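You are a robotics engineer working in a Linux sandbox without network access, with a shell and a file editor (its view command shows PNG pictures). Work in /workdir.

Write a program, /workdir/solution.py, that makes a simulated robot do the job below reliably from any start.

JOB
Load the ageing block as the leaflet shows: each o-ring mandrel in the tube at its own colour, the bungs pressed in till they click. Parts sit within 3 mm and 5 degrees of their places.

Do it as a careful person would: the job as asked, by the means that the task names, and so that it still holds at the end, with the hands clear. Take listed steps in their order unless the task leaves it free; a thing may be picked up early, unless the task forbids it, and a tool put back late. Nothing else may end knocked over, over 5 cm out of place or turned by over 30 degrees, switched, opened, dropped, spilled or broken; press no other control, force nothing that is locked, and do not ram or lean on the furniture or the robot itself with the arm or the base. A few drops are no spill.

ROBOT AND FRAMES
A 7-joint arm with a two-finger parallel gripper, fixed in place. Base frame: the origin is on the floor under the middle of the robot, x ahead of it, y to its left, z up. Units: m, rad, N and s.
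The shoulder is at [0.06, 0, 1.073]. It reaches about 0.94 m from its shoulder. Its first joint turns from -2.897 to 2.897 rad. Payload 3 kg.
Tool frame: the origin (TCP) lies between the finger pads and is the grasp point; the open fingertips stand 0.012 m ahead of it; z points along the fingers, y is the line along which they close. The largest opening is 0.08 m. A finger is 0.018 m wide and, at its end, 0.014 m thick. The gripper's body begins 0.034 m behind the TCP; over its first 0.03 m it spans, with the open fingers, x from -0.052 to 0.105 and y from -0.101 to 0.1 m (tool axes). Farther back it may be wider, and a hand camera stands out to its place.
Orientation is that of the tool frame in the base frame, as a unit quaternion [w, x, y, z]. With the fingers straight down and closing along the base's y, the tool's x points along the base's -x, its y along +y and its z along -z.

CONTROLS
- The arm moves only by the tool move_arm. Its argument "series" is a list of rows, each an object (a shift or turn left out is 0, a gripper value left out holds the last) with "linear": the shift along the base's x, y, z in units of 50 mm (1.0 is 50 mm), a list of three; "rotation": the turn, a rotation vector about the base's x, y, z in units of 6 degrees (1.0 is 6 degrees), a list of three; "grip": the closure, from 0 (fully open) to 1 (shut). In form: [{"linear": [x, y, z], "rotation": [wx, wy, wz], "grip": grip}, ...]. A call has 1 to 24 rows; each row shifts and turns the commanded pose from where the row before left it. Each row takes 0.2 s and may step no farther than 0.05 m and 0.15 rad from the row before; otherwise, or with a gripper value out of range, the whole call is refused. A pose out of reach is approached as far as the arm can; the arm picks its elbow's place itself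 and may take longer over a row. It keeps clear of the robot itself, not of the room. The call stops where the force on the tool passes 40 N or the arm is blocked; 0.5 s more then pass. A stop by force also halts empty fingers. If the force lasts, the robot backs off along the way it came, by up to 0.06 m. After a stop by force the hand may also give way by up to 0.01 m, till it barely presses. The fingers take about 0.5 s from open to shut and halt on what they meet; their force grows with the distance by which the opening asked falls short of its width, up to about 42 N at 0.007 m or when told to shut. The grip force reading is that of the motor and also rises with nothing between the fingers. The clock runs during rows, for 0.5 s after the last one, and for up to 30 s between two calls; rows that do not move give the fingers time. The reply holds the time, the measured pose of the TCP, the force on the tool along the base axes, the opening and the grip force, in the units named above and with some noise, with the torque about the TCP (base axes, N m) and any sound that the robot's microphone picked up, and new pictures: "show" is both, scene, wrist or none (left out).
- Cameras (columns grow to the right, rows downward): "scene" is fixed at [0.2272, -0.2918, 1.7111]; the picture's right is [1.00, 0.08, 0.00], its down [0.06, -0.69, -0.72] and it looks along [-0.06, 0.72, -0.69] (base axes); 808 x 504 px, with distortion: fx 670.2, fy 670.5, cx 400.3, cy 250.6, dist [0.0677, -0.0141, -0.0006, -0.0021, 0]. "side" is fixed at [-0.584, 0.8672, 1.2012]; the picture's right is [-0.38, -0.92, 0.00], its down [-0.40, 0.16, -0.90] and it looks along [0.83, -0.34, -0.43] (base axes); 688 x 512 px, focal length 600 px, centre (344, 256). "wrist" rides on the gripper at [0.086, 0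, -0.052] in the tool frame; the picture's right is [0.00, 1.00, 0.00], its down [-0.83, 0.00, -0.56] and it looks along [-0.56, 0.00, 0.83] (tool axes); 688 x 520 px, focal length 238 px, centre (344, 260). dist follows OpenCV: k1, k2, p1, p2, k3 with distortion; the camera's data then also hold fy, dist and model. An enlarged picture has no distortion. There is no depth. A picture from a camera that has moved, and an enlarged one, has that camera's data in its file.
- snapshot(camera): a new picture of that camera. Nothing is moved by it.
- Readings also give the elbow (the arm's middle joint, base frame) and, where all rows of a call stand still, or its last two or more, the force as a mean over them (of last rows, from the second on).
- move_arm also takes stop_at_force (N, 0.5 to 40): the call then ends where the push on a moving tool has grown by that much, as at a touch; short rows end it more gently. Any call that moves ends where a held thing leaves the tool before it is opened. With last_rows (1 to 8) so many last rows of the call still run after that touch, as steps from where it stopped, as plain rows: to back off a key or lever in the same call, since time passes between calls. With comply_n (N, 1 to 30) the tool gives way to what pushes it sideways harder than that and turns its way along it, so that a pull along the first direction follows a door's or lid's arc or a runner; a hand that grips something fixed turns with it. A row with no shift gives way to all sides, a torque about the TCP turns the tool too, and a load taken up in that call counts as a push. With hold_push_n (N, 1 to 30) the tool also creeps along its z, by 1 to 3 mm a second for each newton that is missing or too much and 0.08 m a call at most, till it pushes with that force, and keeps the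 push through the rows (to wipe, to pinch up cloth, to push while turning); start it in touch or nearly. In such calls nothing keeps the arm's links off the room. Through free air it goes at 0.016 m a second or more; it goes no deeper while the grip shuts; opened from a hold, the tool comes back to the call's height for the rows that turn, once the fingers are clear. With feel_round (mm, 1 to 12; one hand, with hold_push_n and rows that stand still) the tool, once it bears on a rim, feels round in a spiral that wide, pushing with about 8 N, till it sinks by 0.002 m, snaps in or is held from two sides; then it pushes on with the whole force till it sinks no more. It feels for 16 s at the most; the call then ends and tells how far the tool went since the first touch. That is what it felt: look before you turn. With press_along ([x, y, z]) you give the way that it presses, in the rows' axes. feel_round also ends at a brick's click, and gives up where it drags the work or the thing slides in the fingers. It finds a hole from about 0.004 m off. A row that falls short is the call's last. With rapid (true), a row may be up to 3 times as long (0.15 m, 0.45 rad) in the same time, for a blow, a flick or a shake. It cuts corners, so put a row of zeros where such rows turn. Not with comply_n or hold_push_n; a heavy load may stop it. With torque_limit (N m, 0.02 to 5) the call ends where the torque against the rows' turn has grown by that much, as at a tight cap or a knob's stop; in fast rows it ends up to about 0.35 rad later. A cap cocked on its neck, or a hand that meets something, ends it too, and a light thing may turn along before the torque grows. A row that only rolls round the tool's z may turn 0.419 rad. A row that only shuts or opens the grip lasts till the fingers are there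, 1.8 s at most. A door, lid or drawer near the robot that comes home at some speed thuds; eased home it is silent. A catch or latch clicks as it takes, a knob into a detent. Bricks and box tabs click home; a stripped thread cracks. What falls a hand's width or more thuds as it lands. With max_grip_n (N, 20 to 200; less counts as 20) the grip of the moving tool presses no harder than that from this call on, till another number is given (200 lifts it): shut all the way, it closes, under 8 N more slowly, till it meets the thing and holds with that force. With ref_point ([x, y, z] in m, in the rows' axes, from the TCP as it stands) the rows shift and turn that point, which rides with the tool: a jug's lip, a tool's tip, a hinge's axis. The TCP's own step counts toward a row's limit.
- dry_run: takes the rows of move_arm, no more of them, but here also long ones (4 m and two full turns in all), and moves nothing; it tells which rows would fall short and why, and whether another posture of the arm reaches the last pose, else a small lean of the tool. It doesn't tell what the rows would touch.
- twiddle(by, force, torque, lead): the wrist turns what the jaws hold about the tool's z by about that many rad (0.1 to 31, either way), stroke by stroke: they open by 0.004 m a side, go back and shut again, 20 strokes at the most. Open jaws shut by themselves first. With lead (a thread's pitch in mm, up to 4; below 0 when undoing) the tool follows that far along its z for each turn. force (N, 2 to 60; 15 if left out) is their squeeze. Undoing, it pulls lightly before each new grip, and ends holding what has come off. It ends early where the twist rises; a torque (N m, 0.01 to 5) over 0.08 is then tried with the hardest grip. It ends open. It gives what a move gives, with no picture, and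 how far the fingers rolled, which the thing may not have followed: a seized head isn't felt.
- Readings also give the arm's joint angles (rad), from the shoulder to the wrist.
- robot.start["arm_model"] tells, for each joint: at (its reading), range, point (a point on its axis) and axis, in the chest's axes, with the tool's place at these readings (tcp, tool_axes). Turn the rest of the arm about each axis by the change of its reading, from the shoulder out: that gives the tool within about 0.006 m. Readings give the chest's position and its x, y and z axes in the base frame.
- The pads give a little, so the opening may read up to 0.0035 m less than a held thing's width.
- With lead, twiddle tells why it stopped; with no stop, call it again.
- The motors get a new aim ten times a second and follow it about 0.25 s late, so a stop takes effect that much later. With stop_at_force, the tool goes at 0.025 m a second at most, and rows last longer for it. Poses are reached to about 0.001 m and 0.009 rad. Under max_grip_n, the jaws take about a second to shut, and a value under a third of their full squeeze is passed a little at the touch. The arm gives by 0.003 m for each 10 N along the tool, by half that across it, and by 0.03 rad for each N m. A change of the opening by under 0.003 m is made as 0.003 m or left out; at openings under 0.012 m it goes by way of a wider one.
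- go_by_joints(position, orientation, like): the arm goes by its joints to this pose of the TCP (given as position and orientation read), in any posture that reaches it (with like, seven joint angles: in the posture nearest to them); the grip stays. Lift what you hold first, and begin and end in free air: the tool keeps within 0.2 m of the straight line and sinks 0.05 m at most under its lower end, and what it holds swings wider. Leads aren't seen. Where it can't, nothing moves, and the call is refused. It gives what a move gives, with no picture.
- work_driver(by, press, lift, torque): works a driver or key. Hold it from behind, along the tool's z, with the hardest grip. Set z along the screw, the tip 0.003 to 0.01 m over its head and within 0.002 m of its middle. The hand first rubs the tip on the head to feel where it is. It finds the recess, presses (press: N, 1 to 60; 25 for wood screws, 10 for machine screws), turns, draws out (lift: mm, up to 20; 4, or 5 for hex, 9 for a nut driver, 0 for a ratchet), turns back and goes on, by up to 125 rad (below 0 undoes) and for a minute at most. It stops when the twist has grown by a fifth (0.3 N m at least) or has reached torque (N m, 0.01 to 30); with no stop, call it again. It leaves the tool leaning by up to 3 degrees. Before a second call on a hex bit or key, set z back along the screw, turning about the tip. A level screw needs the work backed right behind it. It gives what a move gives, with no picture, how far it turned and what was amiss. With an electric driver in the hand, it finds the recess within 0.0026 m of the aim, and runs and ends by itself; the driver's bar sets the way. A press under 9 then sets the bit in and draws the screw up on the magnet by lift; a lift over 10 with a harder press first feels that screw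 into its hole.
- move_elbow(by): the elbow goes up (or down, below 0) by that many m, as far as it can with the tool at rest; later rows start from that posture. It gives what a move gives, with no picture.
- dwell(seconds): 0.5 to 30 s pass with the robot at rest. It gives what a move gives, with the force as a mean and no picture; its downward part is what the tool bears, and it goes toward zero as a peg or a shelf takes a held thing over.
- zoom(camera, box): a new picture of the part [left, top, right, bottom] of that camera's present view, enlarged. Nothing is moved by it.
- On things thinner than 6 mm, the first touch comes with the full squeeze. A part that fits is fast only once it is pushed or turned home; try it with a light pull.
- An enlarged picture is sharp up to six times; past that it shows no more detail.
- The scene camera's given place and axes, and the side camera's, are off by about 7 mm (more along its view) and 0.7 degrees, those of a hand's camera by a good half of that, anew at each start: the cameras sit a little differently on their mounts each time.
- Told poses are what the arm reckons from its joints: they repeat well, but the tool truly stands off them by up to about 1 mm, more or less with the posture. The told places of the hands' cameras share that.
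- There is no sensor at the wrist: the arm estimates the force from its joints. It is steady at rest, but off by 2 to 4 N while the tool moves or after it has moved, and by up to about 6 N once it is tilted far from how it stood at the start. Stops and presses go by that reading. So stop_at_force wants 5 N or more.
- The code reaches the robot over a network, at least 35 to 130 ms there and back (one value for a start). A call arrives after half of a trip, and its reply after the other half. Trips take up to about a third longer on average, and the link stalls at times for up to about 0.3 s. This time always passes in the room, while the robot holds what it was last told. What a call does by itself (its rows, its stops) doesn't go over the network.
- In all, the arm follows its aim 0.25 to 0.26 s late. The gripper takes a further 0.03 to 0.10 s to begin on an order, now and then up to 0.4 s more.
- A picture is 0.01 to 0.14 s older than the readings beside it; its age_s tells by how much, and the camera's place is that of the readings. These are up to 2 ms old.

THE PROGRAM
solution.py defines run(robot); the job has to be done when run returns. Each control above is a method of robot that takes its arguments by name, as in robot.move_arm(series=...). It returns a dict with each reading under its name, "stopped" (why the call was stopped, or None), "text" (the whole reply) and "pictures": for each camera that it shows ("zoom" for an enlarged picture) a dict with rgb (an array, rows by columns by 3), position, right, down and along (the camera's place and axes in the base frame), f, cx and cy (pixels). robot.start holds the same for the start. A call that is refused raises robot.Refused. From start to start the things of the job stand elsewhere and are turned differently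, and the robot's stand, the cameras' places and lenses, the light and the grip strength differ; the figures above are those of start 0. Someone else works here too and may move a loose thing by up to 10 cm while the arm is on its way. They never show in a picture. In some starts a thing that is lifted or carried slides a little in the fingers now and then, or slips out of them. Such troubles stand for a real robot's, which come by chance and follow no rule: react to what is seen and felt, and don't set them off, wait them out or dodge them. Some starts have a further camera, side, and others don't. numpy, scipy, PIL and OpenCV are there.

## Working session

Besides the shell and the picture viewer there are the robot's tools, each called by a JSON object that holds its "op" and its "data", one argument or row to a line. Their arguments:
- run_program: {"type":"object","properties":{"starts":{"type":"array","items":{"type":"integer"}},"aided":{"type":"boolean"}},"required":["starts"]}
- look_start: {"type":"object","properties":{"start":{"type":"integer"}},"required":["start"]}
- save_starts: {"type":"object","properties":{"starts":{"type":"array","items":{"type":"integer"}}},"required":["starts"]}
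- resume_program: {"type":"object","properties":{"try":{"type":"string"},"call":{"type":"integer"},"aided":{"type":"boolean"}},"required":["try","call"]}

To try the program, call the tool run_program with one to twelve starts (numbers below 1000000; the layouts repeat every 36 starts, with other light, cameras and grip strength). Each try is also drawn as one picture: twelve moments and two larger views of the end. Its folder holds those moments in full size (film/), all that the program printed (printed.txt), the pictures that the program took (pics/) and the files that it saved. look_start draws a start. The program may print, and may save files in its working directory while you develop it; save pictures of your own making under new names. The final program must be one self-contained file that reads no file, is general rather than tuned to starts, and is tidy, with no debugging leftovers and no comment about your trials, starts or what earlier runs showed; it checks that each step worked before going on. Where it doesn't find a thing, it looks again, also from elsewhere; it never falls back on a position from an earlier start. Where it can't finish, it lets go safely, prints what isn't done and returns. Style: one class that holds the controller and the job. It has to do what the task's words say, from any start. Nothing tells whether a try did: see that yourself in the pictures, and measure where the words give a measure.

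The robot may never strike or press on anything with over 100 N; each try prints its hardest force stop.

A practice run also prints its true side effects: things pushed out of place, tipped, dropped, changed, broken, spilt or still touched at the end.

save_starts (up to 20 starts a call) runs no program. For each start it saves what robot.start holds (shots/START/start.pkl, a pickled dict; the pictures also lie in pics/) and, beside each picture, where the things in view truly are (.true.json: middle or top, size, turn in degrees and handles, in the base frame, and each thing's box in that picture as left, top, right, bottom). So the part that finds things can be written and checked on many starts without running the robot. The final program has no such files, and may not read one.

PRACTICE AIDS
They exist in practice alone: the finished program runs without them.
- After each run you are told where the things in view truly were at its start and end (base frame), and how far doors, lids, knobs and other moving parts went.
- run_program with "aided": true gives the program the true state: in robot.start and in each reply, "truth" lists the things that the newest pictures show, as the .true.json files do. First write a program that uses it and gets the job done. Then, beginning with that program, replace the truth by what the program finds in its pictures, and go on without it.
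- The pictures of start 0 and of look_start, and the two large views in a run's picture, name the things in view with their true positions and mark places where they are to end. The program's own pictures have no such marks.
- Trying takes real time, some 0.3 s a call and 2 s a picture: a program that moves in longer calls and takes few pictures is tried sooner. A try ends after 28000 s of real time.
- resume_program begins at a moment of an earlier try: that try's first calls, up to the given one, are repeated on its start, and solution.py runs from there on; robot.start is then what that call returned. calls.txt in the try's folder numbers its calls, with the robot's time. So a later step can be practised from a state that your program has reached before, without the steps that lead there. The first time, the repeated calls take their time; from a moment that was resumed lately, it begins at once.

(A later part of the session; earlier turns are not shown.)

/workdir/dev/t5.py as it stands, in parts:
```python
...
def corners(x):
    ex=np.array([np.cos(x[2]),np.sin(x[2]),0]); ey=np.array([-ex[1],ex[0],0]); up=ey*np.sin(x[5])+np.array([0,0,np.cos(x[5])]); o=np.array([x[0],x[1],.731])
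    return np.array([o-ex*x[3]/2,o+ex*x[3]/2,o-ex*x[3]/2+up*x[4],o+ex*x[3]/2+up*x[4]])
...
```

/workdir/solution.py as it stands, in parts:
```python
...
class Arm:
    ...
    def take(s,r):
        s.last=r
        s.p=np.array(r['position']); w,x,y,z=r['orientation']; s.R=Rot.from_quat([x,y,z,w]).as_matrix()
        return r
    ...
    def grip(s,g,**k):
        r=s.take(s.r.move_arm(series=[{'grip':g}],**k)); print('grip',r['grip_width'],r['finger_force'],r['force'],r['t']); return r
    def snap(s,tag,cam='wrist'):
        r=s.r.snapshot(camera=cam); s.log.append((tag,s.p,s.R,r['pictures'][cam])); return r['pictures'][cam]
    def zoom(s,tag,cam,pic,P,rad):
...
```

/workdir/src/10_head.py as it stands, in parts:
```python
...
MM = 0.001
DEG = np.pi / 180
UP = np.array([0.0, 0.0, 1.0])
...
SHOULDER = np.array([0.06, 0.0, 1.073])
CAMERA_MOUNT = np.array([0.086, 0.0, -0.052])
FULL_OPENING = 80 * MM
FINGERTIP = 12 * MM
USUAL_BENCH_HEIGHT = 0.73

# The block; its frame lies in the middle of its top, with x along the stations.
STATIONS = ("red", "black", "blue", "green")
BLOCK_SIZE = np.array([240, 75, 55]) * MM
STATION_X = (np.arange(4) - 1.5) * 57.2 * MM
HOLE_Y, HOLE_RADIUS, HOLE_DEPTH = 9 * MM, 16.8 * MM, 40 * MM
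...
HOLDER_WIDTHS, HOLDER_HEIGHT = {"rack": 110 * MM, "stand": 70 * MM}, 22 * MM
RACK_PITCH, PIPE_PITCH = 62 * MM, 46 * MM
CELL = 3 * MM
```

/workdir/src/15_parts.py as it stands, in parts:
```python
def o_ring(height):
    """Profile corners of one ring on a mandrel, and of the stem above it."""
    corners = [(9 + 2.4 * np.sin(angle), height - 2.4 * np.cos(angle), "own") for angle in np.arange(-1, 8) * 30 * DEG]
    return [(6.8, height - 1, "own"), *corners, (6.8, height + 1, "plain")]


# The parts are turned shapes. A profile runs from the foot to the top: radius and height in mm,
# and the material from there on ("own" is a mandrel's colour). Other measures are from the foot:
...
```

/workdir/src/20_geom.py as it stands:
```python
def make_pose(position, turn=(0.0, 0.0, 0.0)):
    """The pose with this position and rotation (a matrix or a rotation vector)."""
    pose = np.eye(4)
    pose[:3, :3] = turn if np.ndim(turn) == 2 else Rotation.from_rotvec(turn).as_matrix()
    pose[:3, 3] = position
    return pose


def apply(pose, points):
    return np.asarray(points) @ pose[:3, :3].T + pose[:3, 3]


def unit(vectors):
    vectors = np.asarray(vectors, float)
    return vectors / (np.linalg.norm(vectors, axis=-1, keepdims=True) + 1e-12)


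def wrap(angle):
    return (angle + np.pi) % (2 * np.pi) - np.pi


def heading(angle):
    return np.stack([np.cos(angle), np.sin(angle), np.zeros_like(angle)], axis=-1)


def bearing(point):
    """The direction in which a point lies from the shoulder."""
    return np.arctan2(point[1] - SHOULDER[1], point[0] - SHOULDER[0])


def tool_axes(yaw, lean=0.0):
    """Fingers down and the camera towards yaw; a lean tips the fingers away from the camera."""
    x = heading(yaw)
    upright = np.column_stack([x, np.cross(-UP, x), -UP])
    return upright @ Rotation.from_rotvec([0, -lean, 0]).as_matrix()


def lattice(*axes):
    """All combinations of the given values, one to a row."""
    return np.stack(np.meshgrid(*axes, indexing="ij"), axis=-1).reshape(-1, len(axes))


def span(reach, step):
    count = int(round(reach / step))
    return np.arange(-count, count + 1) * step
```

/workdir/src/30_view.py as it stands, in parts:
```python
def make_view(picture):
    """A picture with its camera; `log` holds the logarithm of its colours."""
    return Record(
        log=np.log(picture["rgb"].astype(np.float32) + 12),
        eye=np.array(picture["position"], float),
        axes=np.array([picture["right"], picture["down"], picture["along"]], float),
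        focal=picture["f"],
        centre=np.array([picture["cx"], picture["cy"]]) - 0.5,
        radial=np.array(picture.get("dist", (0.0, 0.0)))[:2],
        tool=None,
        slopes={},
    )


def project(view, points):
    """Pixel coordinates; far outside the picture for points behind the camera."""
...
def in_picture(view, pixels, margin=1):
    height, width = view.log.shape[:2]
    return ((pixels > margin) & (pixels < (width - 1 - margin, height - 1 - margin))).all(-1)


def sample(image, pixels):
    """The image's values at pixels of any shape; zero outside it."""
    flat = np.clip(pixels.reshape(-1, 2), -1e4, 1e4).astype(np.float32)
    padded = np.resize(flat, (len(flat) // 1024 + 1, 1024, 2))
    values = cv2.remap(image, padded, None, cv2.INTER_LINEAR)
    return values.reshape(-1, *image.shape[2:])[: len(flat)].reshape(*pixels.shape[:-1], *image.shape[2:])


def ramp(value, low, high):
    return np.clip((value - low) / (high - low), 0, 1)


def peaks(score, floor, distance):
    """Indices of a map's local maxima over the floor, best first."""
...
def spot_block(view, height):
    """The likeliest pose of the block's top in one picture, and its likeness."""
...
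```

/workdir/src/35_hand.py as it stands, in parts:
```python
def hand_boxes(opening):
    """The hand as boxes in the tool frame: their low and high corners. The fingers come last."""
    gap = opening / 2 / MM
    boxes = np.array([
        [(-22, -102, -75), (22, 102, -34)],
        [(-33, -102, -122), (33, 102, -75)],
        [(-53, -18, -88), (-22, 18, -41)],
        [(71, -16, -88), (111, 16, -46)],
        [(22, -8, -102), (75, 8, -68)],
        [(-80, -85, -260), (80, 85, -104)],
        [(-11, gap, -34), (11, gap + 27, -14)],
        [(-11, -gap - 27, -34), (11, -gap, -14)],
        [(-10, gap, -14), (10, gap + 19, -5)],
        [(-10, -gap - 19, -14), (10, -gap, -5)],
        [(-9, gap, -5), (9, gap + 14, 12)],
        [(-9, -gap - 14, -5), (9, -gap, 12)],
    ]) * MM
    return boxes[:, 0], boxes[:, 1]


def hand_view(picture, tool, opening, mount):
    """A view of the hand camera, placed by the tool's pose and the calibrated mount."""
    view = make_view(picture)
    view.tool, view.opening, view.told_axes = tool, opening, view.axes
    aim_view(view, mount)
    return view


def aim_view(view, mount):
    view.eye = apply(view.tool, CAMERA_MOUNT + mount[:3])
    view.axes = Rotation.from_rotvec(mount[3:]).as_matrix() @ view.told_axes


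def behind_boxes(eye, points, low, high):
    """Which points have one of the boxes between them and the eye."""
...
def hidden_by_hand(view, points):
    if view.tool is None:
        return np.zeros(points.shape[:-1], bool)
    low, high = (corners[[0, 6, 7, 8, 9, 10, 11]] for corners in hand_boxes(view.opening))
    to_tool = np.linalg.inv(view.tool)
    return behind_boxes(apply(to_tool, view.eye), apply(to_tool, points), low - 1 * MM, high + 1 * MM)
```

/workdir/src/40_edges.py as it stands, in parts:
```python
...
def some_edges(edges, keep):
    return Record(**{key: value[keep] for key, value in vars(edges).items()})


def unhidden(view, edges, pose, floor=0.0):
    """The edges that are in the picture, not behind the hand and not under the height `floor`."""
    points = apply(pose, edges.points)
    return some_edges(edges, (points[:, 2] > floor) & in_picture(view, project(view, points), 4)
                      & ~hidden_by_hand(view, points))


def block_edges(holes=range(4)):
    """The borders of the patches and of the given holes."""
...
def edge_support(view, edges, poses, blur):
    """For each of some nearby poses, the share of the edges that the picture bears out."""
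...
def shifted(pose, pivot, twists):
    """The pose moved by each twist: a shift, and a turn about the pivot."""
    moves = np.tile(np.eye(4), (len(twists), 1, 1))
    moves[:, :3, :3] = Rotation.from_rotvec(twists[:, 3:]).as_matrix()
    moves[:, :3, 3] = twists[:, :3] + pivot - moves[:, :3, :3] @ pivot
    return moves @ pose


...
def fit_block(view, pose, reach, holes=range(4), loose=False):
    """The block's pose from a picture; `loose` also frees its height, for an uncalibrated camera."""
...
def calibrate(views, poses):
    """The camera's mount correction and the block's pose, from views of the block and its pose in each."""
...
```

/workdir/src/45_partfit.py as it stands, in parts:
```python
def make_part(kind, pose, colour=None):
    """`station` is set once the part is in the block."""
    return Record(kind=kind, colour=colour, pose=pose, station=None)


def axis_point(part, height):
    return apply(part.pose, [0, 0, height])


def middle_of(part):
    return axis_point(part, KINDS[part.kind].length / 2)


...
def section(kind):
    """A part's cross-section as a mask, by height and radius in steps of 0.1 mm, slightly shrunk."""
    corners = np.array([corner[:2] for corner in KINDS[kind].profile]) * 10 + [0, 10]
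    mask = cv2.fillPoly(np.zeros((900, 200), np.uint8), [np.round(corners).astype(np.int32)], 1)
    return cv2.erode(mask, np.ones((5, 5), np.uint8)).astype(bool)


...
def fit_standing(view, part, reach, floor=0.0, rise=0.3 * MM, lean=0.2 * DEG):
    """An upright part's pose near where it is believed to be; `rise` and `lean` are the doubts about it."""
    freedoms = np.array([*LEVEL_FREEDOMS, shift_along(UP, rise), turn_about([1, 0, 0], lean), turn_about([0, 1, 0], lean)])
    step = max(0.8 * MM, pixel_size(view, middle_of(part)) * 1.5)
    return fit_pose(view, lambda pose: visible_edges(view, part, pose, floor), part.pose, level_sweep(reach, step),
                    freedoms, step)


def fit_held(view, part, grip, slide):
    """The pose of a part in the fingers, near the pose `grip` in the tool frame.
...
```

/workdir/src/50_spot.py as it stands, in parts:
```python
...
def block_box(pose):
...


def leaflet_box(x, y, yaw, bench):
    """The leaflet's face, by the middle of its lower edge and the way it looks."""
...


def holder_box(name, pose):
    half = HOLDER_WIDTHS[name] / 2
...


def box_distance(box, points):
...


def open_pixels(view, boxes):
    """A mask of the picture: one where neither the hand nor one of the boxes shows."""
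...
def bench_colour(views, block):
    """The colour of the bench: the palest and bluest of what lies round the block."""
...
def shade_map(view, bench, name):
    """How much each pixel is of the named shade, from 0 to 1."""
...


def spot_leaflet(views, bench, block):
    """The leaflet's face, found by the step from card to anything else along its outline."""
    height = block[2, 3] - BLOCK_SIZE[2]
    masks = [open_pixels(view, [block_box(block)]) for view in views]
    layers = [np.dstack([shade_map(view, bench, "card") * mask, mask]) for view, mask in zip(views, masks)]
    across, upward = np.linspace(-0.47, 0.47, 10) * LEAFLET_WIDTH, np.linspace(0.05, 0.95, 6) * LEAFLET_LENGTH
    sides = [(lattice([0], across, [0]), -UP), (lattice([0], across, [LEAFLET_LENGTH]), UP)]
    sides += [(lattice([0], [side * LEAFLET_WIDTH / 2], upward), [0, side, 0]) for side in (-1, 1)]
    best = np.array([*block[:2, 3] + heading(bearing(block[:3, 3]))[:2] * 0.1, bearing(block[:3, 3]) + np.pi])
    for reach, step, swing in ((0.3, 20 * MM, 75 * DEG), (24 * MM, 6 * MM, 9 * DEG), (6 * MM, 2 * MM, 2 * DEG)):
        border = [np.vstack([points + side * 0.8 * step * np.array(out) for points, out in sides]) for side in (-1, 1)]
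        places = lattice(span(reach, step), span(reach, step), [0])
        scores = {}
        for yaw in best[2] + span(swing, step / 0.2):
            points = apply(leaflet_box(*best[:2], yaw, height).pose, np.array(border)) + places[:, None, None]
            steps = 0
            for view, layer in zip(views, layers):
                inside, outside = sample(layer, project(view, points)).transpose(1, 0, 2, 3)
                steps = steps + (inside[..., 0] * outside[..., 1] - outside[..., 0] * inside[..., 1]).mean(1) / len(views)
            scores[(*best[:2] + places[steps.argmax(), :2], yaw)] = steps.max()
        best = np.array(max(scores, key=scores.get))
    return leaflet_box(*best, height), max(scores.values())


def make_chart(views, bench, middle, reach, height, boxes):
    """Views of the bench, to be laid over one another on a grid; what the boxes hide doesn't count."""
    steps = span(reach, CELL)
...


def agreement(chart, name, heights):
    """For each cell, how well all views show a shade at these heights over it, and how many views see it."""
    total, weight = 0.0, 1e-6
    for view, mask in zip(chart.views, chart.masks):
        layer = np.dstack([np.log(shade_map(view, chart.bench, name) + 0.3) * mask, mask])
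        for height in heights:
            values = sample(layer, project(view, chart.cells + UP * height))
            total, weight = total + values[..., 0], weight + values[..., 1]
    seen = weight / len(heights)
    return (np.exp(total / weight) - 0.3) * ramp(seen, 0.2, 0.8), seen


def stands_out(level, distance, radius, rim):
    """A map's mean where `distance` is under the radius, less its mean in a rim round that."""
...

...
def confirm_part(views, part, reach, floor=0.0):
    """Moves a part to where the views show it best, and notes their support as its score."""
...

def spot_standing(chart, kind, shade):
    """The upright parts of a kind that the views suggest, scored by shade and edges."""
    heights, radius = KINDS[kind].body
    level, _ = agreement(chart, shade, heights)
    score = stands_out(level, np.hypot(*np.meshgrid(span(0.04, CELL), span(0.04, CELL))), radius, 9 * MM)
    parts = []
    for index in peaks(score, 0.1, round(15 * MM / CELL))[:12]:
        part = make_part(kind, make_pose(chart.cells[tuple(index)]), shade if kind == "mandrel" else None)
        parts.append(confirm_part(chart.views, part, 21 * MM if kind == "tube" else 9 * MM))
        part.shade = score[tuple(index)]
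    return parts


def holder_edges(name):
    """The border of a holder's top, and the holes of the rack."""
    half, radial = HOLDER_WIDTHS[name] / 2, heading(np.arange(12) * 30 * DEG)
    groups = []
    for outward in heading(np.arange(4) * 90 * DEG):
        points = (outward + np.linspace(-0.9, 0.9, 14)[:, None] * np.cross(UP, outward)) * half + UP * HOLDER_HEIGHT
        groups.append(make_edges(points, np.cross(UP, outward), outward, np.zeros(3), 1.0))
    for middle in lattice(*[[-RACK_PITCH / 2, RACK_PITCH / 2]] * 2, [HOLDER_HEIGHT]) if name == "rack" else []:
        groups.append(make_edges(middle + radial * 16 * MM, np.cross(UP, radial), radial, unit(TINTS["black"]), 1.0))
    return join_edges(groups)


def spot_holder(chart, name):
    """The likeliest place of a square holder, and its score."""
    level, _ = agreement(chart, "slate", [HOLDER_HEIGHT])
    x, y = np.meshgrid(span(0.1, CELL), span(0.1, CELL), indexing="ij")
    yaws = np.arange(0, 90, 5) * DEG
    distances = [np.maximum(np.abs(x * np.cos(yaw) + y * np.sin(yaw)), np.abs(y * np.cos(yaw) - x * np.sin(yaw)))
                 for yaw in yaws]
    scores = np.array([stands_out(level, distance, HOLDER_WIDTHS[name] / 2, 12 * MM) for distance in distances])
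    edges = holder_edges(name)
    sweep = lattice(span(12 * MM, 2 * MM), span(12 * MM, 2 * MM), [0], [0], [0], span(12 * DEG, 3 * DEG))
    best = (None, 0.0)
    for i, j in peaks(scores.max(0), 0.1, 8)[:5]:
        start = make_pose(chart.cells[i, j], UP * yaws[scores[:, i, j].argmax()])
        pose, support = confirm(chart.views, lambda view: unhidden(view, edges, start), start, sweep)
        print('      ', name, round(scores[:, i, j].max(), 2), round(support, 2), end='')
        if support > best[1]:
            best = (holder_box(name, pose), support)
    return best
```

```bash
cd /workdir && python3 - <<'EOF'
p='/workdir/src/15_parts.py'; s=open(p).read()
i=s.index("# The parts are turned")
s=s[:i]+'''# The parts are turned shapes, listed in the leaflet's order. A profile runs from the foot to the top:
# radius and height in mm, and the material from there on ("own" is a mandrel's colour).
# hold, width: how far from the foot the fingers take it, and how wide it is there.
# entry, seat: over the block's top, the rim that the foot passes and where the foot ends up.
# body, core: heights at which its shade shows, and within what radius. sure: the least edge support.
KINDS = {
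    "tube": Record(
        profile=[(0, 0, "glass"), (14, 0, "glass"), (15, 1.5, "glass"), (15, 73, "band"), (15, 79, "glass"),
                 (15, 85, "glass"), (0, 85, "glass")],
        length=85 * MM, radius=15 * MM, hold=76 * MM, width=30 * MM, entry=0.0, seat=-40 * MM,
        shade="glass", body=np.array([12, 30, 48, 66]) * MM, core=12 * MM, sure=0.28),
    "mandrel": Record(
        profile=[(0, 0, "plain"), (11, 0, "plain"), (12, 1, "plain"), (12, 4.5, "plain"), (6.8, 4.5, "plain"),
                 *o_ring(14.5), *o_ring(26.5), *o_ring(38.5), (6.8, 48, "own"), (6.95, 48.2, "own"),
                 (6.95, 63, "own"), (6.05, 64, "own"), (0, 64, "own")],
        length=64 * MM, radius=12 * MM, hold=62 * MM, width=14 * MM, entry=45 * MM, seat=-36 * MM,
        shade=None, body=np.array([27, 39, 52, 62]) * MM, core=6 * MM, sure=0.45),
    "bung": Record(
        profile=[(0, 0, "rubber"), (11, 0, "rubber"), (12.7, 6, "rubber"), (12.7, 12.5, "rubber"),
                 (16.5, 12.5, "rubber"), (16.5, 23, "rubber"), (15.6, 24, "rubber"), (5.65, 24, "rubber"),
                 (4.4, 20, "rubber"), (4.4, 5, "rubber"), (0, 5, "rubber")],
        length=24 * MM, radius=16.5 * MM, hold=22 * MM, width=33 * MM, entry=45 * MM, seat=33 * MM,
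        shade="rubber", body=np.array([22]) * MM, core=15 * MM, sure=0.55),
    "pipe": Record(
        profile=[(0, 0, "plain"), (3.2, 0, "plain"), (4, 1.2, "plain"), (4, 17, "plain"), (7, 17, "plain"),
                 (7, 28, "plain"), (4, 28, "plain"), (4, 62, "plain"), (2.9, 62, "black"), (2.9, 50, "black"),
                 (0, 50, "black")],
        length=62 * MM, radius=7 * MM, hold=52 * MM, width=8 * MM, entry=57 * MM, seat=40 * MM,
        shade="slate", body=np.array([23, 40, 55]) * MM, core=4 * MM, sure=0.5),
}
'''
open(p,'w').write(s)

p='/workdir/src/50_spot.py'; s=open(p).read()
i=s.index("def spot_standing"); j=s.index("def holder_edges")
s=s[:i]+'''def spot_standing(chart, kind, colour):
    """The upright parts of a kind that the views suggest by their shade, each with its edge support."""
    model = KINDS[kind]
    level = agreement(chart, colour or model.shade, model.body)
    score = stands_out(level, np.hypot(*np.meshgrid(span(0.04, CELL), span(0.04, CELL))), model.core, 9 * MM)
    parts = [make_part(kind, make_pose(chart.cells[i, j]), colour) for i, j in peaks(score, 0.07, 5)[:14]]
    return [confirm_part(chart.views, part, 21 * MM if kind == "tube" else 9 * MM) for part in parts]


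'''+s[j:]
s=s.replace('''    seen = weight / len(heights)
    return (np.exp(total / weight) - 0.3) * ramp(seen, 0.2, 0.8), seen''','''    return (np.exp(total / weight) - 0.3) * ramp(weight / len(heights), 0.2, 0.8)''')
s=s.replace("show a shade at these heights over it, and how many views see it.","show a shade at these heights over it.")
s=s.replace('level, _ = agreement(chart, "slate"','level = agreement(chart, "slate"')
s=s.replace('''def spot_holder(chart, name):
    """The likeliest place of a square holder, and its score."""''','''def spot_holder(chart, name, taken):
    """A square holder that is clear of the boxes in `taken`, or None."""''')
s=s.replace('''    best = (None, 0.0)
    for i, j in peaks(scores.max(0), 0.1, 8)[:5]:''','''    best = (None, 0.45)
    for i, j in peaks(scores.max(0), 0.1, 8)[:8]:''')
s=s.replace('''        print('      ', name, round(scores[:, i, j].max(), 2), round(support, 2), end='')
        if support > best[1]:
            best = (holder_box(name, pose), support)
    return best
''','''        if support > best[1] and all(box_distance(box, pose[:3, 3]) > 25 * MM for box in taken):
            best = (holder_box(name, pose), support)
    return best[0]
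''')
open(p,'w').write(s)

p='/workdir/src/35_hand.py'; s=open(p).read()
s=s.replace("[(71, -16, -88), (111, 16, -46)]","[(65, -22, -88), (117, 22, -40)]")
s=s.replace("for corners in hand_boxes(view.opening))","for corners in hand_boxes(view.opening + 3 * MM))")
s=s.replace('''    return behind_boxes(apply(to_tool, view.eye), apply(to_tool, points), low - 1 * MM, high + 1 * MM)''','''    return behind_boxes(apply(to_tool, view.eye), apply(to_tool, points), low - 1 * MM, high + 1 * MM)''')
open(p,'w').write(s)

p='/workdir/src/20_geom.py'; s=open(p).read()
s=s.replace('''def apply(pose''','''def raised(pose, height):
    return make_pose(UP * height) @ pose


def apply(pose''')
open(p,'w').write(s)
EOF
cat > src/55_plan.py <<'EOF'


def box_points(box, step, margin=0.0):
    """Points all over a box that is grown by a margin."""
    low, high = box.low - margin, box.high + margin
    points = lattice(*[np.linspace(a, b, int(np.ceil((b - a) / step)) + 1) for a, b in zip(low, high)])
    return apply(box.pose, points[(np.isclose(points, low) | np.isclose(points, high)).any(1)])


@functools.cache
def hull_points(kind):
    """Points all round a part, in its own frame."""
    length = KINDS[kind].length
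    rings = [[[0.0, 0.0, length]]]
    for height in np.linspace(0, length, int(length / (6 * MM)) + 2):
        row = round(height * 1e4) + 10
        radius = section(kind)[max(row - 25, 0): row + 25].any(0).nonzero()[0].max() * 1e-4 + 0.3 * MM
        rings.append(heading(np.arange(12) * 30 * DEG) * radius + UP * height)
    return np.concatenate(rings)


def clearance(pose, low, high, points, floor):
    """How far boxes that ride with a pose stay from the points and from the floor; negative inside."""
    local = apply(np.linalg.inv(pose), points)
    local = local[((local > low.min(0) - 0.03) & (local < high.max(0) + 0.03)).all(1)][:, None]
    lowest = apply(pose, (low + high) / 2)[:, 2] - (high - low) / 2 @ np.abs(pose[2, :3])
    return np.maximum(low - local, local - high).max(-1).min(initial=min(0.03, lowest.min() - floor))


def part_bounds(kind):
    radius = KINDS[kind].radius
    return np.array([[-radius, -radius, 0.0]]), np.array([[radius, radius, KINDS[kind].length]])


def stretch(tool):
    """How far the wrist is from the shoulder."""
    offset = apply(tool, [0, 0, -WRIST_BEHIND]) - SHOULDER
    return np.hypot(offset @ tool[:3, 2], np.linalg.norm(np.cross(offset, tool[:3, 2])) - WRIST_ASIDE)


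def wrist_turn(tool):
    """How far the camera is turned from the robot's side, within the range of the last joint."""
    yaw = np.arctan2(tool[0, 1], -tool[1, 1])
    return wrap(yaw - bearing(tool[:3, 3]) - np.pi - np.mean(WRIST_RANGE)) + np.mean(WRIST_RANGE)


def facing(position, turn=0.0, lean=0.0):
    """The tool's pose at a position, with the camera turned that far from the robot's side."""
    return make_pose(position, tool_axes(bearing(position) + np.pi + turn, lean))


def pose_cost(tool, opening, obstacles, floor):
    """How awkward a pose is for the arm; infinite where it can't be reached or the hand doesn't fit."""
    turn = wrist_turn(tool)
    if not (WRIST_RANGE[0] < turn < WRIST_RANGE[1] and stretch(tool) < WRIST_REACH and tool[2, 2] < -0.45):
        return np.inf
    room = clearance(tool, *hand_boxes(opening), obstacles, floor - 10 * MM)
    if room < 1 * MM or clearance(tool, *hand_boxes(opening), obstacles[:0], floor) < 1 * MM:
        return np.inf
    return (6 * ramp(room, 12 * MM, 0) ** 2 + (turn / (150 * DEG)) ** 2 + 8 * (1 + tool[2, 2])
            + 1.5 * ramp(stretch(tool), WRIST_REACH - 0.04, WRIST_REACH))


def line(start, goal, step):
    """Poses along the straight way between two poses that are turned alike, or nearly."""
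    shift, turn = goal[:3, 3] - start[:3, 3], Rotation.from_matrix(goal[:3, :3] @ start[:3, :3].T).as_rotvec()
    count = int(max(np.linalg.norm(shift) / step, np.linalg.norm(turn) / ROW_TURN)) + 1
    return list(shifted(start, start[:3, 3], np.arange(1, count + 1)[:, None] / count * np.r_[shift, turn]))


def arc(start, goal, step):
    """Poses along a way that swings round the robot and keeps the last joint within its range."""
    ends = np.array([[np.hypot(*(pose[:3, 3] - SHOULDER)[:2]), bearing(pose[:3, 3]), pose[2, 3], wrist_turn(pose)]
                     for pose in (start, goal)])
    leans = [Rotation.from_matrix(facing(pose[:3, 3], wrist_turn(pose))[:3, :3].T @ pose[:3, :3]).as_rotvec()
             for pose in (start, goal)]
    change = ends[1] - ends[0]
    length = np.linalg.norm(change[:3] * [1, ends[:, 0].max(), 1])
    turn = np.hypot(change[1] + change[3], np.linalg.norm(leans[1] - leans[0]))
    poses = []
    for share in np.linspace(0, 1, int(max(length / step, turn / ROW_TURN)) + 2)[1:]:
        radius, angle, height, turn = ends[0] + share * change
        position = SHOULDER * [1, 1, 0] + heading(angle) * radius + UP * height
        poses.append(facing(position, turn) @ make_pose([0, 0, 0], leans[0] + share * (leans[1] - leans[0])))
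    return poses


def rows_along(start, poses):
    """The rows of move_arm that lead through the poses."""
    return [{"linear": ((pose[:3, 3] - last[:3, 3]) / (50 * MM)).tolist(),
             "rotation": (Rotation.from_matrix(pose[:3, :3] @ last[:3, :3].T).as_rotvec() / (6 * DEG)).tolist()}
            for last, pose in zip([start] + poses, poses)]
EOF
python3 - <<'EOF'
p='/workdir/src/10_head.py'; s=open(p).read()
s=s.replace('''USUAL_BENCH_HEIGHT = 0.73
''','''WRIST_BEHIND, WRIST_ASIDE, WRIST_REACH = 0.207, 0.088, 0.705
WRIST_RANGE = (-100 * DEG, 190 * DEG)
ROW_SHIFT, ROW_TURN = 35 * MM, 0.12

# The bench's height only guides the first look; the views from above clear the leaflet by this height.
USUAL_BENCH_HEIGHT = 0.73
OVERHEAD = 0.31
''')
open(p,'w').write(s)
EOF
cat > src/60_ctrl.py <<'EOF'


class BlockLoader:
    """Drives the arm and does the job. A step that goes wrong raises RuntimeError and is tried anew."""

    def __init__(self, robot):
        self.robot = robot
        self.snapped = False
        self.note(robot.start)
        picture = robot.start["pictures"]["wrist"]
        self.camera_axes = make_view(picture).axes @ self.tool[:3, :3]
        self.mount = np.zeros(6)
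        self.bench, self.bench_colour = USUAL_BENCH_HEIGHT, None
        self.block = self.leaflet = None
        self.holders, self.parts = {}, []
        self.held = self.grip = None

    # Moving

    def note(self, reply):
        """Takes over the readings of a reply."""
        w, x, y, z = reply["orientation"]
        self.tool = make_pose(reply["position"], Rotation.from_quat([x, y, z, w]).as_matrix())
        self.opening = reply["grip_width"]
        self.snapped |= any(sound in str(reply.get("heard")) for sound in ("snap", "click"))
        return reply

    def follow(self, poses, opening=None, **options):
        """Takes the tool through the poses; returns why it was stopped, if it was."""
        rows = rows_along(self.tool, poses)
        if opening is not None:
            rows[0]["grip"] = 1 - opening / FULL_OPENING
        for first in range(0, len(rows), 24):
            stopped = self.note(self.robot.move_arm(series=rows[first: first + 24], **options))["stopped"]
            if self.held and self.opening < 0.5 * KINDS[self.held.kind].width:
                kind, self.held = self.held.kind, None
                raise RuntimeError(f"the {kind} slipped out of the fingers")
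            if stopped:
                return stopped
        return None

    def glide(self, poses, opening=None):
        """Moves through free air and comes to rest."""
        stopped = self.follow(poses + poses[-1:] * 2, opening)
        if stopped:
            raise RuntimeError(stopped)

    def settle(self, goal):
        """Goes straight to a nearby pose, and corrects what the arm falls short by."""
        for _ in range(4):
            self.glide(line(self.tool, goal, 10 * MM))
            if np.linalg.norm((self.tool - goal)[:2, 3]) < 0.5 * MM:
                break

    def lower(self, depth, step):
        """Goes straight down till the tool touches something; returns whether it did."""
        return bool(self.follow(line(self.tool, raised(self.tool, -depth), step), stop_at_force=8))

    def set_fingers(self, opening):
        self.follow([self.tool], opening)

    def obstacles(self, without=()):
        """Points on everything that is known to stand on the bench."""
        groups = [np.zeros((0, 3))]
        if self.leaflet:
            groups += [box_points(self.leaflet, 15 * MM, 5 * MM), box_points(block_box(self.block), 9 * MM)]
        groups += [box_points(holder, 9 * MM, 1 * MM) for holder in self.holders.values()]
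        groups += [apply(part.pose, hull_points(part.kind)) for part in self.parts
                   if not any(part is other for other in without)]
        return np.concatenate(groups)

    def travel(self, goal, opening=None):
        """Goes up, across at the least height at which the way is clear, and down to the goal."""
        obstacles, hand = self.obstacles(), hand_boxes(max(self.opening, opening or 0))
        for height in max(self.tool[2, 3], goal[2, 3]) + np.arange(0, 0.4, 0.015):
            start, end = (raised(pose, height - pose[2, 3]) for pose in (self.tool, goal))
            way = arc(start, end, 10 * MM)
            if all(clearance(pose, *hand, obstacles, self.bench) > 12 * MM for pose in way) and (not self.held or all(
                    clearance(pose @ self.grip, *part_bounds(self.held.kind), obstacles, self.bench) > 12 * MM
                    for pose in way)):
                break
        if height > self.tool[2, 3]:
            self.glide(line(self.tool, start, 25 * MM)) if opening else None
        rise = line(self.tool, start, 25 * MM) + [start]
        self.glide(rise + arc(start, end, ROW_SHIFT) + [end] + line(end, goal, 25 * MM), opening)

    def can_reach(self, poses):
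        """Whether the arm can go to these poses, one after the other."""
        way = []
        for start, goal in zip([self.tool] + poses, poses):
            way += arc(start, goal, 0.15)[::-1][::6][::-1]
        return "fall short" not in self.robot.dry_run(series=rows_along(self.tool, way)[:24])["text"].split(":")[0]

    # Looking

    def look(self):
        return hand_view(self.robot.snapshot(camera="wrist")["pictures"]["wrist"], self.tool, self.opening, self.mount)

    def zoom(self, middle, radius):
        """An enlarged picture of what lies within a radius of a point."""
        picture = self.robot.start["pictures"]["wrist"]
        local = self.camera_axes @ (apply(np.linalg.inv(self.tool), middle) - CAMERA_MOUNT - self.mount[:3])
        size = np.array(picture["rgb"].shape[1::-1])
        half = min(picture["f"] * radius / local[2], size[1] / 2)
        pixel = np.clip([picture["cx"], picture["cy"]] + picture["f"] * local[:2] / local[2], half, size - half)
        reply = self.robot.zoom(camera="wrist", box=[int(round(edge)) for edge in (*pixel - half, *pixel + half)])
        return hand_view(reply["pictures"]["zoom"], self.tool, self.opening, self.mount)

    def overhead(self, angle, radius, turn=0.0):
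        """A pose for a view from above, at a bearing and distance from the shoulder."""
        return facing(SHOULDER * [1, 1, 0] + heading(angle) * min(radius, 0.74) + UP * (self.bench + OVERHEAD), turn)

    def find_block(self):
        """Looks for the block where the fixed cameras suggest it, then all round the robot."""
        top = self.bench + BLOCK_SIZE[2]
        hints = [spot_block(make_view(picture), top) for picture in self.robot.start["pictures"].values()]
        places = [pose[:3, 3] - SHOULDER for likeness, pose in sorted(hints, key=lambda hint: -hint[0]) if likeness > 0.5]
        places += [heading(bearing(self.tool[:3, 3]) + turn) * 0.55 for turn in np.array([0, -45, 45, -90, 90]) * DEG]
        for place in places:
            goal = self.overhead(np.arctan2(place[1], place[0]), np.hypot(*place[:2]))
            if self.can_reach([goal]):
                self.travel(goal, FULL_OPENING)
                likeness, pose = spot_block(self.look(), top)
                if likeness > 0.6:
                    self.block = pose
                    return
        raise RuntimeError("the block is nowhere to be seen")

    def tour(self, swing):
        """Views of the bench from a near and a far arc; the last but one is from over the block."""
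        angle, radius = bearing(self.block[:3, 3]), np.hypot(*(self.block[:3, 3] - SHOULDER)[:2])
        near, far = np.clip(radius - 0.2, 0.36, 0.44), radius + 0.03
        side = 1 if bearing(self.tool[:3, 3]) > angle else -1
        views = []
        for distance, share in ((near, 1), (near, 0), (near, -1), (far, -0.8), (far, 0), (far, 0.8)):
            self.travel(self.overhead(angle + side * share * swing, distance), FULL_OPENING)
            views.append(self.look())
        return views

    def calibrate_camera(self):
        """Measures the block from several sides, and with that how the camera sits on the hand."""
        middle, outward = self.block[:3, 3], heading(bearing(self.block[:3, 3]))
        views, poses = [], []
        for turn, lean, back, height in ((0, 0, 30, 170), (70, 0, 50, 150), (0, 25, 80, 150), (-70, 0, 50, 150),
                                         (0, -15, 30, 140)):
            goal = facing(middle - outward * back * MM + UP * height * MM, turn * DEG, lean * DEG)
            if pose_cost(goal, FULL_OPENING, self.obstacles(), self.bench) < np.inf:
                self.travel(goal)
                view = self.zoom(middle, 0.105)
                pose, support = fit_block(view, self.block, 16 * MM, loose=True)
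                if support > 0.6:
                    views.append(view)
                    poses.append(pose)
        if len(views) < 3:
            raise RuntimeError("the block can't be measured")
        mount, block = calibrate(views, poses)
        if min(edge_support(view, unhidden(view, block_edges(), block), block[None], 0.25 * MM)[0] for view in views) < 0.6:
            raise RuntimeError("the views of the block don't agree")
        self.mount, self.block, self.bench = mount, block, block[2, 3] - BLOCK_SIZE[2]

    def loaded(self, kind=None, station=None):
        return [part for part in self.parts if part.station is not None
                and kind in (None, part.kind) and station in (None, part.station)]

    def block_bounds(self):
        """A box round the block with all that is in it."""
        box = block_box(self.block)
        box.high[2] = max([axis_point(part, KINDS[part.kind].length)[2] - self.block[2, 3] for part in self.loaded()],
                          default=0.0)
        return box

    def measure_block(self, view, search):
        """Follows the block, with what is in it, if it has been moved; returns whether the view shows it."""
        holes = [station for station in range(4) if not self.loaded("tube", station)]
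        pose, support = fit_block(view, self.block, 4 * MM, holes)
        if support < 0.5 and search:
            likeness, spotted = spot_block(view, self.block[2, 3])
            if likeness > 0.4:
                pose, support = fit_block(view, spotted, 10 * MM, holes)
        if support < 0.5:
            return False
        move = pose @ np.linalg.inv(self.block)
        holes = apply(self.block, lattice(STATION_X, [HOLE_Y], [0.0]))
        if np.abs(apply(move, holes) - holes).max() > 2.5 * MM:
            self.block = pose
            for part in self.loaded():
                part.pose = move @ part.pose
        return True

    def read_bench(self, views):
        """Finds the leaflet, the holders and the loose parts in the views."""
        if not any(self.measure_block(view, True) for view in sorted(
                views, key=lambda view: np.linalg.norm(view.eye - self.block[:3, 3]))):
            raise RuntimeError("the block is no longer to be seen")
        self.leaflet = spot_leaflet(views, self.bench_colour, self.block)
        chart = make_chart(views, self.bench_colour, self.block[:3, 3], 0.6, self.bench, [self.block_bounds(), self.leaflet])
        self.holders, self.parts = {}, self.loaded()
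        for name in HOLDER_WIDTHS:
            holder = spot_holder(chart, name, self.holders.values())
            if holder:
                self.holders[name] = holder
        for kind, colours in (("tube", [None]), ("mandrel", STATIONS), ("bung", [None]), ("pipe", [None])):
            for colour in colours:
                wanted = (1 if colour else 4) - sum(part.colour == colour for part in self.loaded(kind))
                if wanted:
                    self.adopt(self.pipes_in_stand(views) if kind == "pipe" else spot_standing(chart, kind, colour), wanted)

    def pipes_in_stand(self, views):
        if "stand" not in self.holders:
            return []
        feet = apply(self.holders["stand"].pose, lattice(*[[-PIPE_PITCH / 2, PIPE_PITCH / 2]] * 2, [5 * MM]))
        return [confirm_part(views, make_part("pipe", make_pose(foot)), 4.5 * MM, self.bench + HOLDER_HEIGHT)
                for foot in feet]

    def adopt(self, candidates, wanted):
        """Adds the best of the candidates to the known parts."""
        for part in sorted(candidates, key=lambda part: -part.score):
            middle = middle_of(part)
            if (wanted and part.score > 0.8 * KINDS[part.kind].sure and stretch(facing(middle)) < WRIST_REACH + 0.17
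                    and min(box_distance(box, middle) for box in (self.block_bounds(), self.leaflet)) > 5 * MM
                    and all(np.linalg.norm((middle - middle_of(other))[:2]) > 20 * MM for other in self.parts)):
                if "rack" in self.holders and box_distance(self.holders["rack"], part.pose[:3, 3]) < 1 * MM:
                    part.pose = raised(part.pose, 4 * MM)
                self.parts.append(part)
                wanted -= 1

    def get_bearings(self):
        """Finds the block, calibrates the camera on it and maps the bench."""
        self.find_block()
        views = self.tour(30 * DEG)
        self.bench_colour = bench_colour(views, self.block)
        self.leaflet = spot_leaflet(views, self.bench_colour, self.block)
        self.calibrate_camera()
        for view in views:
            aim_view(view, self.mount)
        self.read_bench(views)

    def check_bench(self, view):
        """Raises where the view shows bare bench in the place of a known thing."""
        bare = shade_map(view, self.bench_colour, "bench") * open_pixels(view, [self.block_bounds(), self.leaflet])
        things = [(part.kind, apply(part.pose, KINDS[part.kind].body[:, None] * UP)) for part in self.parts
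                  if part.station is None and part.kind != "pipe"]
        things += [(name, apply(box.pose, lattice(*[[-0.01, 0.01]] * 2, [HOLDER_HEIGHT])))
                   for name, box in self.holders.items()]
        for name, points in things:
            if np.linalg.norm(points[0] - view.eye) < 0.4 and sample(bare, project(view, points)).mean() > 0.6:
                raise RuntimeError(f"the {name} has been moved")

    def measure(self, part, reach):
        """Measures a loose part from close by."""
        view = self.zoom(middle_of(part), KINDS[part.kind].length / 2 + 20 * MM)
        sunk = any(box_distance(holder, part.pose[:3, 3]) < 1 * MM for holder in self.holders.values())
        pose, support = fit_standing(view, part, reach, self.bench + HOLDER_HEIGHT if sunk else 0.0, 0.7 * MM)
        if support < KINDS[part.kind].sure:
            raise RuntimeError(f"the {part.kind} isn't where it was")
        part.pose = pose

    # Planning

    def seat(self, kind, station):
        """Where a part's foot belongs."""
        return apply(self.block, [STATION_X[station], HOLE_Y, KINDS[kind].seat])

    def release_pose(self, kind, station, grip, yaw):
        """The tool's pose when it lets go: at the seat, or as near as the fingers may come to the tube."""
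        tool = make_pose(self.seat(kind, station), UP * yaw) @ np.linalg.inv(grip)
        if kind == "mandrel":
            rim = self.block[2, 3] + KINDS[kind].entry
            low, high = (corners[-2:] for corners in hand_boxes(KINDS[kind].width))
            tool = raised(tool, 2.5 * MM - clearance(tool, low, high, np.zeros((0, 3)), rim))
        return tool

    def placings(self, kind, station, grip):
        """The tool's poses for setting a part in, with their costs, cheapest first."""
        obstacles = self.obstacles(self.loaded(station=station))
        options = []
        for yaw in np.arange(0, 360, 10) * DEG:
            tool = self.release_pose(kind, station, grip, yaw)
            in_line = (tool[:3, 1] @ self.block[:3, 1]) ** 4
            options.append((pose_cost(tool, KINDS[kind].width + RELEASE_GAP, obstacles, self.bench) + in_line, tool))
        return sorted((option for option in options if option[0] < np.inf), key=lambda option: option[0])

    def choose_grasp(self, kind, station):
        """The part to take next for a station, and its pose in the fingers."""
        colour = STATIONS[station] if kind == "mandrel" else None
        candidates = [part for part in self.parts if (part.kind, part.colour, part.station) == (kind, colour, None)]
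        if not candidates:
            raise RuntimeError(f"no {kind} is to be seen")
        model, options = KINDS[kind], []
        surroundings = [self.obstacles([part]) for part in candidates]
        for lean in np.array([0, 12, -12, 24, -24, 35, -35, 45, -45]) * DEG:
            if options and min(option[0] for option in options) < 16 * (1 - np.cos(lean)):
                break
            placings = self.placings(kind, station, np.linalg.inv(make_pose(UP * model.hold, tool_axes(0.0, lean))))
            for (part, obstacles), yaw in itertools.product(zip(candidates, surroundings), np.arange(0, 360, 10) * DEG):
                tool = part.pose @ make_pose(UP * model.hold, tool_axes(yaw, lean))
                cost = pose_cost(tool, model.width + GRASP_GAP, obstacles, self.bench) if placings else np.inf
                if cost < np.inf:
                    options.append((cost + placings[0][0], part, tool, placings[0][1]))
        options.sort(key=lambda option: option[0])
        for _, part, tool, release in options[:3] + options[3:60:4]:
            if self.can_reach([raised(tool, 0.05), tool, raised(release, 0.08), release]):
                return part, np.linalg.inv(part.pose) @ tool
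        raise RuntimeError(f"no {kind} can be reached")

    # Handling

    def pick(self, part, hold):
        """Takes a loose part with the tool at the pose `hold` in the part's frame."""
        model = KINDS[part.kind]
        axes = (part.pose @ hold)[:3, :3]
        above = model.length - model.hold + FINGERTIP + 28 * MM

        def grasp():
            return make_pose(apply(part.pose, hold[:3, 3]), axes)

        self.travel(raised(grasp(), above), model.width + GRASP_GAP)
        self.check_bench(self.look())
        self.measure(part, 8 * MM)
        self.glide(line(self.tool, raised(grasp(), above - 20 * MM), 10 * MM))
        if self.lower(self.tool[2, 3] - grasp()[2, 3], 5 * MM):
            raise RuntimeError(f"the fingers met something on the way to the {part.kind}")
        self.settle(grasp())
        self.measure(part, 3 * MM)
        if np.linalg.norm((self.tool - grasp())[:2, 3]) > 1.2 * MM:
            self.settle(grasp())
        grip = np.linalg.inv(self.tool) @ part.pose
        self.set_fingers(0.0)
        if not 0.7 * model.width < self.opening < model.width + 2 * MM:
            self.set_fingers(model.width + GRASP_GAP)
            raise RuntimeError(f"the fingers didn't close on the {part.kind}")
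        self.parts = [other for other in self.parts if other is not part]
        self.held, self.grip = part, between_pads(grip)

    def sight(self, station):
        """Measures the held part and its way in from one picture; returns the middle of that opening."""
        part, model = self.held, KINDS[self.held.kind]
        entry = self.seat(part.kind, station) + UP * (model.entry - model.seat)
        top = apply(self.tool @ self.grip, UP * model.length)
        view = self.zoom(0.45 * top + 0.55 * entry, np.linalg.norm(top - entry) / 2 + 18 * MM)
        self.grip = follow_grip(view, part, self.grip)
        view.load = (part.kind, self.tool @ self.grip)
        if part.kind == "tube":
            holes = [index for index in range(4) if not self.loaded("tube", index)]
            pose, support = fit_block(view, self.block, 3 * MM, holes)
            found = apply(pose, [STATION_X[station], HOLE_Y, 0])
        else:
            under = self.loaded("bung" if part.kind == "pipe" else "tube", station)[0]
            pose, support = fit_seated(view, under, self.block)
            found = apply(pose, UP * KINDS[under.kind].length)
        return found if support > 0.25 and np.linalg.norm((found - entry)[:2]) < 4 * MM else entry

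    def insert(self, station):
        """Carries the held part to its station and lowers it in."""
        kind, model = self.held.kind, KINDS[self.held.kind]
        placings = self.placings(kind, station, self.grip)
        if not placings:
            raise RuntimeError(f"there is no room for the hand at the {STATIONS[station]} station")
        release = placings[0][1]
        for attempt in range(4):
            foot = (release @ self.grip)[2, 3]
            self.travel(raised(release, self.block[2, 3] + model.entry + 28 * MM - foot))
            if not self.measure_block(self.look(), True):
                raise RuntimeError("the block isn't where it was")
            entry = self.sight(station)
            self.settle(plumb(self.tool, self.grip, entry + UP * 6 * MM))
            release = self.release_pose(kind, station, self.grip, yaw_of(self.tool @ self.grip))
            self.snapped = False
            self.lower(self.tool[2, 3] - release[2, 3] + 3 * MM * (kind != "mandrel"), 2.5 * MM)
            if self.tool[2, 3] - release[2, 3] < (9 if kind == "bung" else 3) * MM:
                return
        raise RuntimeError(f"the {kind} won't go in")

    def press(self):
        """Pushes the held bung till it clicks, then takes the load off."""
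        for step in (1.5 * MM, 3 * MM, 6 * MM):
            aim = self.tool[2, 3]
            while not self.snapped and self.tool[2, 3] - aim < 35 * MM:
                count = 3 if step < 2 * MM else 6
                aim -= count * step
                if self.follow([raised(self.tool, -step * (index + 1)) for index in range(count)]):
                    aim = self.tool[2, 3]
                    break
            self.follow(line(self.tool, raised(self.tool, self.tool[2, 3] - aim), 5 * MM))
            if self.snapped:
                return
        raise RuntimeError("the bung doesn't click")

    def let_go(self, station):
        """Opens the fingers, draws them off and checks that the part sits in its place."""
        part, model = self.held, KINDS[self.held.kind]
        self.held, part.station = None, station
        part.pose = make_pose(self.seat(part.kind, station))
        self.set_fingers(model.width + RELEASE_GAP)
        self.parts.append(part)
        top = max(axis_point(other, KINDS[other.kind].length)[2] for other in self.loaded(station=station))
        self.glide(line(self.tool, raised(self.tool, top + 45 * MM - self.tool[2, 3]), 12 * MM))
        view = self.zoom(np.r_[part.pose[:2, 3], top - 20 * MM], 45 * MM)
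        pose, support = fit_seated(view, part, self.block, 2 * MM)
        if support > 0.25 and np.linalg.norm((pose - part.pose)[:3, 3]) < 3 * MM:
            part.pose[:2, 3] = apply(pose, UP * model.length)[:2]

    # The job

    def load(self, kind, station):
        """Sets one part into a station; returns whether that worked."""
        for attempt in range(6):
            try:
                if attempt:
                    self.read_bench(self.tour((30 + 12 * (attempt % 3)) * DEG))
                if not self.held:
                    self.pick(*self.choose_grasp(kind, station))
                self.insert(station)
                if kind == "bung":
                    self.press()
                self.let_go(station)
                return True
            except RuntimeError as trouble:
                print(f"{STATIONS[station]} station, {kind}: {trouble}")
                if self.held:
                    raise
        return False

    def do_job(self):
        self.get_bearings()
        for depth, kind in enumerate(KINDS):
            for station in range(4):
                if len(self.loaded(station=station)) == depth:
                    self.load(kind, station)
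        self.travel(self.overhead(bearing(self.block[:3, 3]), 0.45), FULL_OPENING)
EOF
cat > src/90_run.py <<'EOF'


def run(robot):
    BlockLoader(robot).do_job()
EOF
python3 - <<'EOF'
p='/workdir/src/10_head.py'; s=open(p).read()
s=s.replace("ROW_SHIFT, ROW_TURN = 35 * MM, 0.12\n","ROW_SHIFT, ROW_TURN = 35 * MM, 0.12\nGRASP_GAP, RELEASE_GAP = 16 * MM, 8 * MM\n")
open(p,'w').write(s)
p='/workdir/src/50_spot.py'; s=open(p).read()
s=s.replace("    return leaflet_box(*best, height), max(scores.values())","    return leaflet_box(*best, height)")
open(p,'w').write(s)
p='/workdir/src/30_view.py'; s=open(p).read()
s=s.replace("        tool=None,\n","        tool=None,\n        load=None,\n")
open(p,'w').write(s)
p='/workdir/src/40_edges.py'; s=open(p).read()
s=s.replace('''    """The edges that are in the picture, not behind the hand and not under the height `floor`."""
    points = apply(pose, edges.points)
    return some_edges(edges, (points[:, 2] > floor) & in_picture(view, project(view, points), 4)
                      & ~hidden_by_hand(view, points))''','''    """The edges that are in the picture, not behind the hand or its load and not under the height `floor`."""
    points = apply(pose, edges.points)
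    shows = (points[:, 2] > floor) & in_picture(view, project(view, points), 4) & ~hidden_by_hand(view, points)
    if view.load and view.load[0] != "tube":
        to_part = np.linalg.inv(view.load[1])
        shows &= ~behind_boxes(apply(to_part, view.eye), apply(to_part, points), *part_bounds(view.load[0]))
    return some_edges(edges, shows)''')
open(p,'w').write(s)
p='/workdir/src/45_partfit.py'; s=open(p).read()
s+='''

def fit_seated(view, part, block, rise=0.3 * MM):
    """The pose of a part in the block, from what shows of it over the thing that it sits in."""
    floor = block[2, 3] + (0.0 if part.kind == "mandrel" else KINDS[part.kind].entry)
    return fit_standing(view, part, 2.5 * MM, floor, rise, 0.5 * DEG)


def between_pads(grip):
    """A part's pose in the tool frame once the pads have squared and centred it."""
    axis = unit(grip[:3, 2] * [1, 0, 1])
    return make_pose(grip[:3, 3] * [1, 0, 1], np.column_stack([np.cross([0, 1, 0], axis), [0, 1, 0], axis]))


def follow_grip(view, part, grip):
    """The held part's pose in the tool frame, which was `grip` but may have slid since."""
    pose, support = fit_held(view, part, grip, 2 * MM)
    if support < 0.55:
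        pose, support = max((pose, support), fit_held(view, part, grip, 12 * MM), key=lambda fit: fit[1])
    return np.linalg.inv(view.tool) @ pose


def yaw_of(pose):
    return np.arctan2(pose[1, 0], pose[0, 0])


def plumb(tool, grip, foot):
    """The tool's pose, turned no more than needed, that has the held part upright with its foot at a point."""
    return make_pose(foot, UP * yaw_of(tool @ grip)) @ np.linalg.inv(grip)
'''
open(p,'w').write(s)
p='/workdir/src/60_ctrl.py'; s=open(p).read()
s=s.replace('''        if height > self.tool[2, 3]:
            self.glide(line(self.tool, start, 25 * MM)) if opening else None
        rise = line(self.tool, start, 25 * MM) + [start]
        self.glide(rise + arc(start, end, ROW_SHIFT) + [end] + line(end, goal, 25 * MM), opening)''','''        rise = line(self.tool, start, 25 * MM) + [start]
        self.glide(rise + arc(start, end, ROW_SHIFT) + [end] + line(end, goal, 25 * MM), opening, len(rise))''')
s=s.replace('''    def follow(self, poses, opening=None, **options):
        """Takes the tool through the poses; returns why it was stopped, if it was."""
        rows = rows_along(self.tool, poses)
        if opening is not None:
            rows[0]["grip"]''','''    def follow(self, poses, opening=None, from_row=0, **options):
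        """Takes the tool through the poses; returns why it was stopped, if it was."""
        rows = rows_along(self.tool, poses)
        if opening is not None:
            rows[from_row]["grip"]''')
s=s.replace('''    def glide(self, poses, opening=None):''','''    def glide(self, poses, opening=None, from_row=0):''').replace("poses[-1:] * 2, opening)","poses[-1:] * 2, opening, from_row)")
open(p,'w').write(s)
EOF
grep -n "heard" -r runs/007_start0/solution.py | head -3; grep -n "dry_run" -r runs/00*/solution.py | head
```

```text
runs/004_start0/solution.py:66:    r=robot.dry_run(series=a.rows([0.026,0.82,0.81],toolR(D(270)),step=1,turn=2))
```

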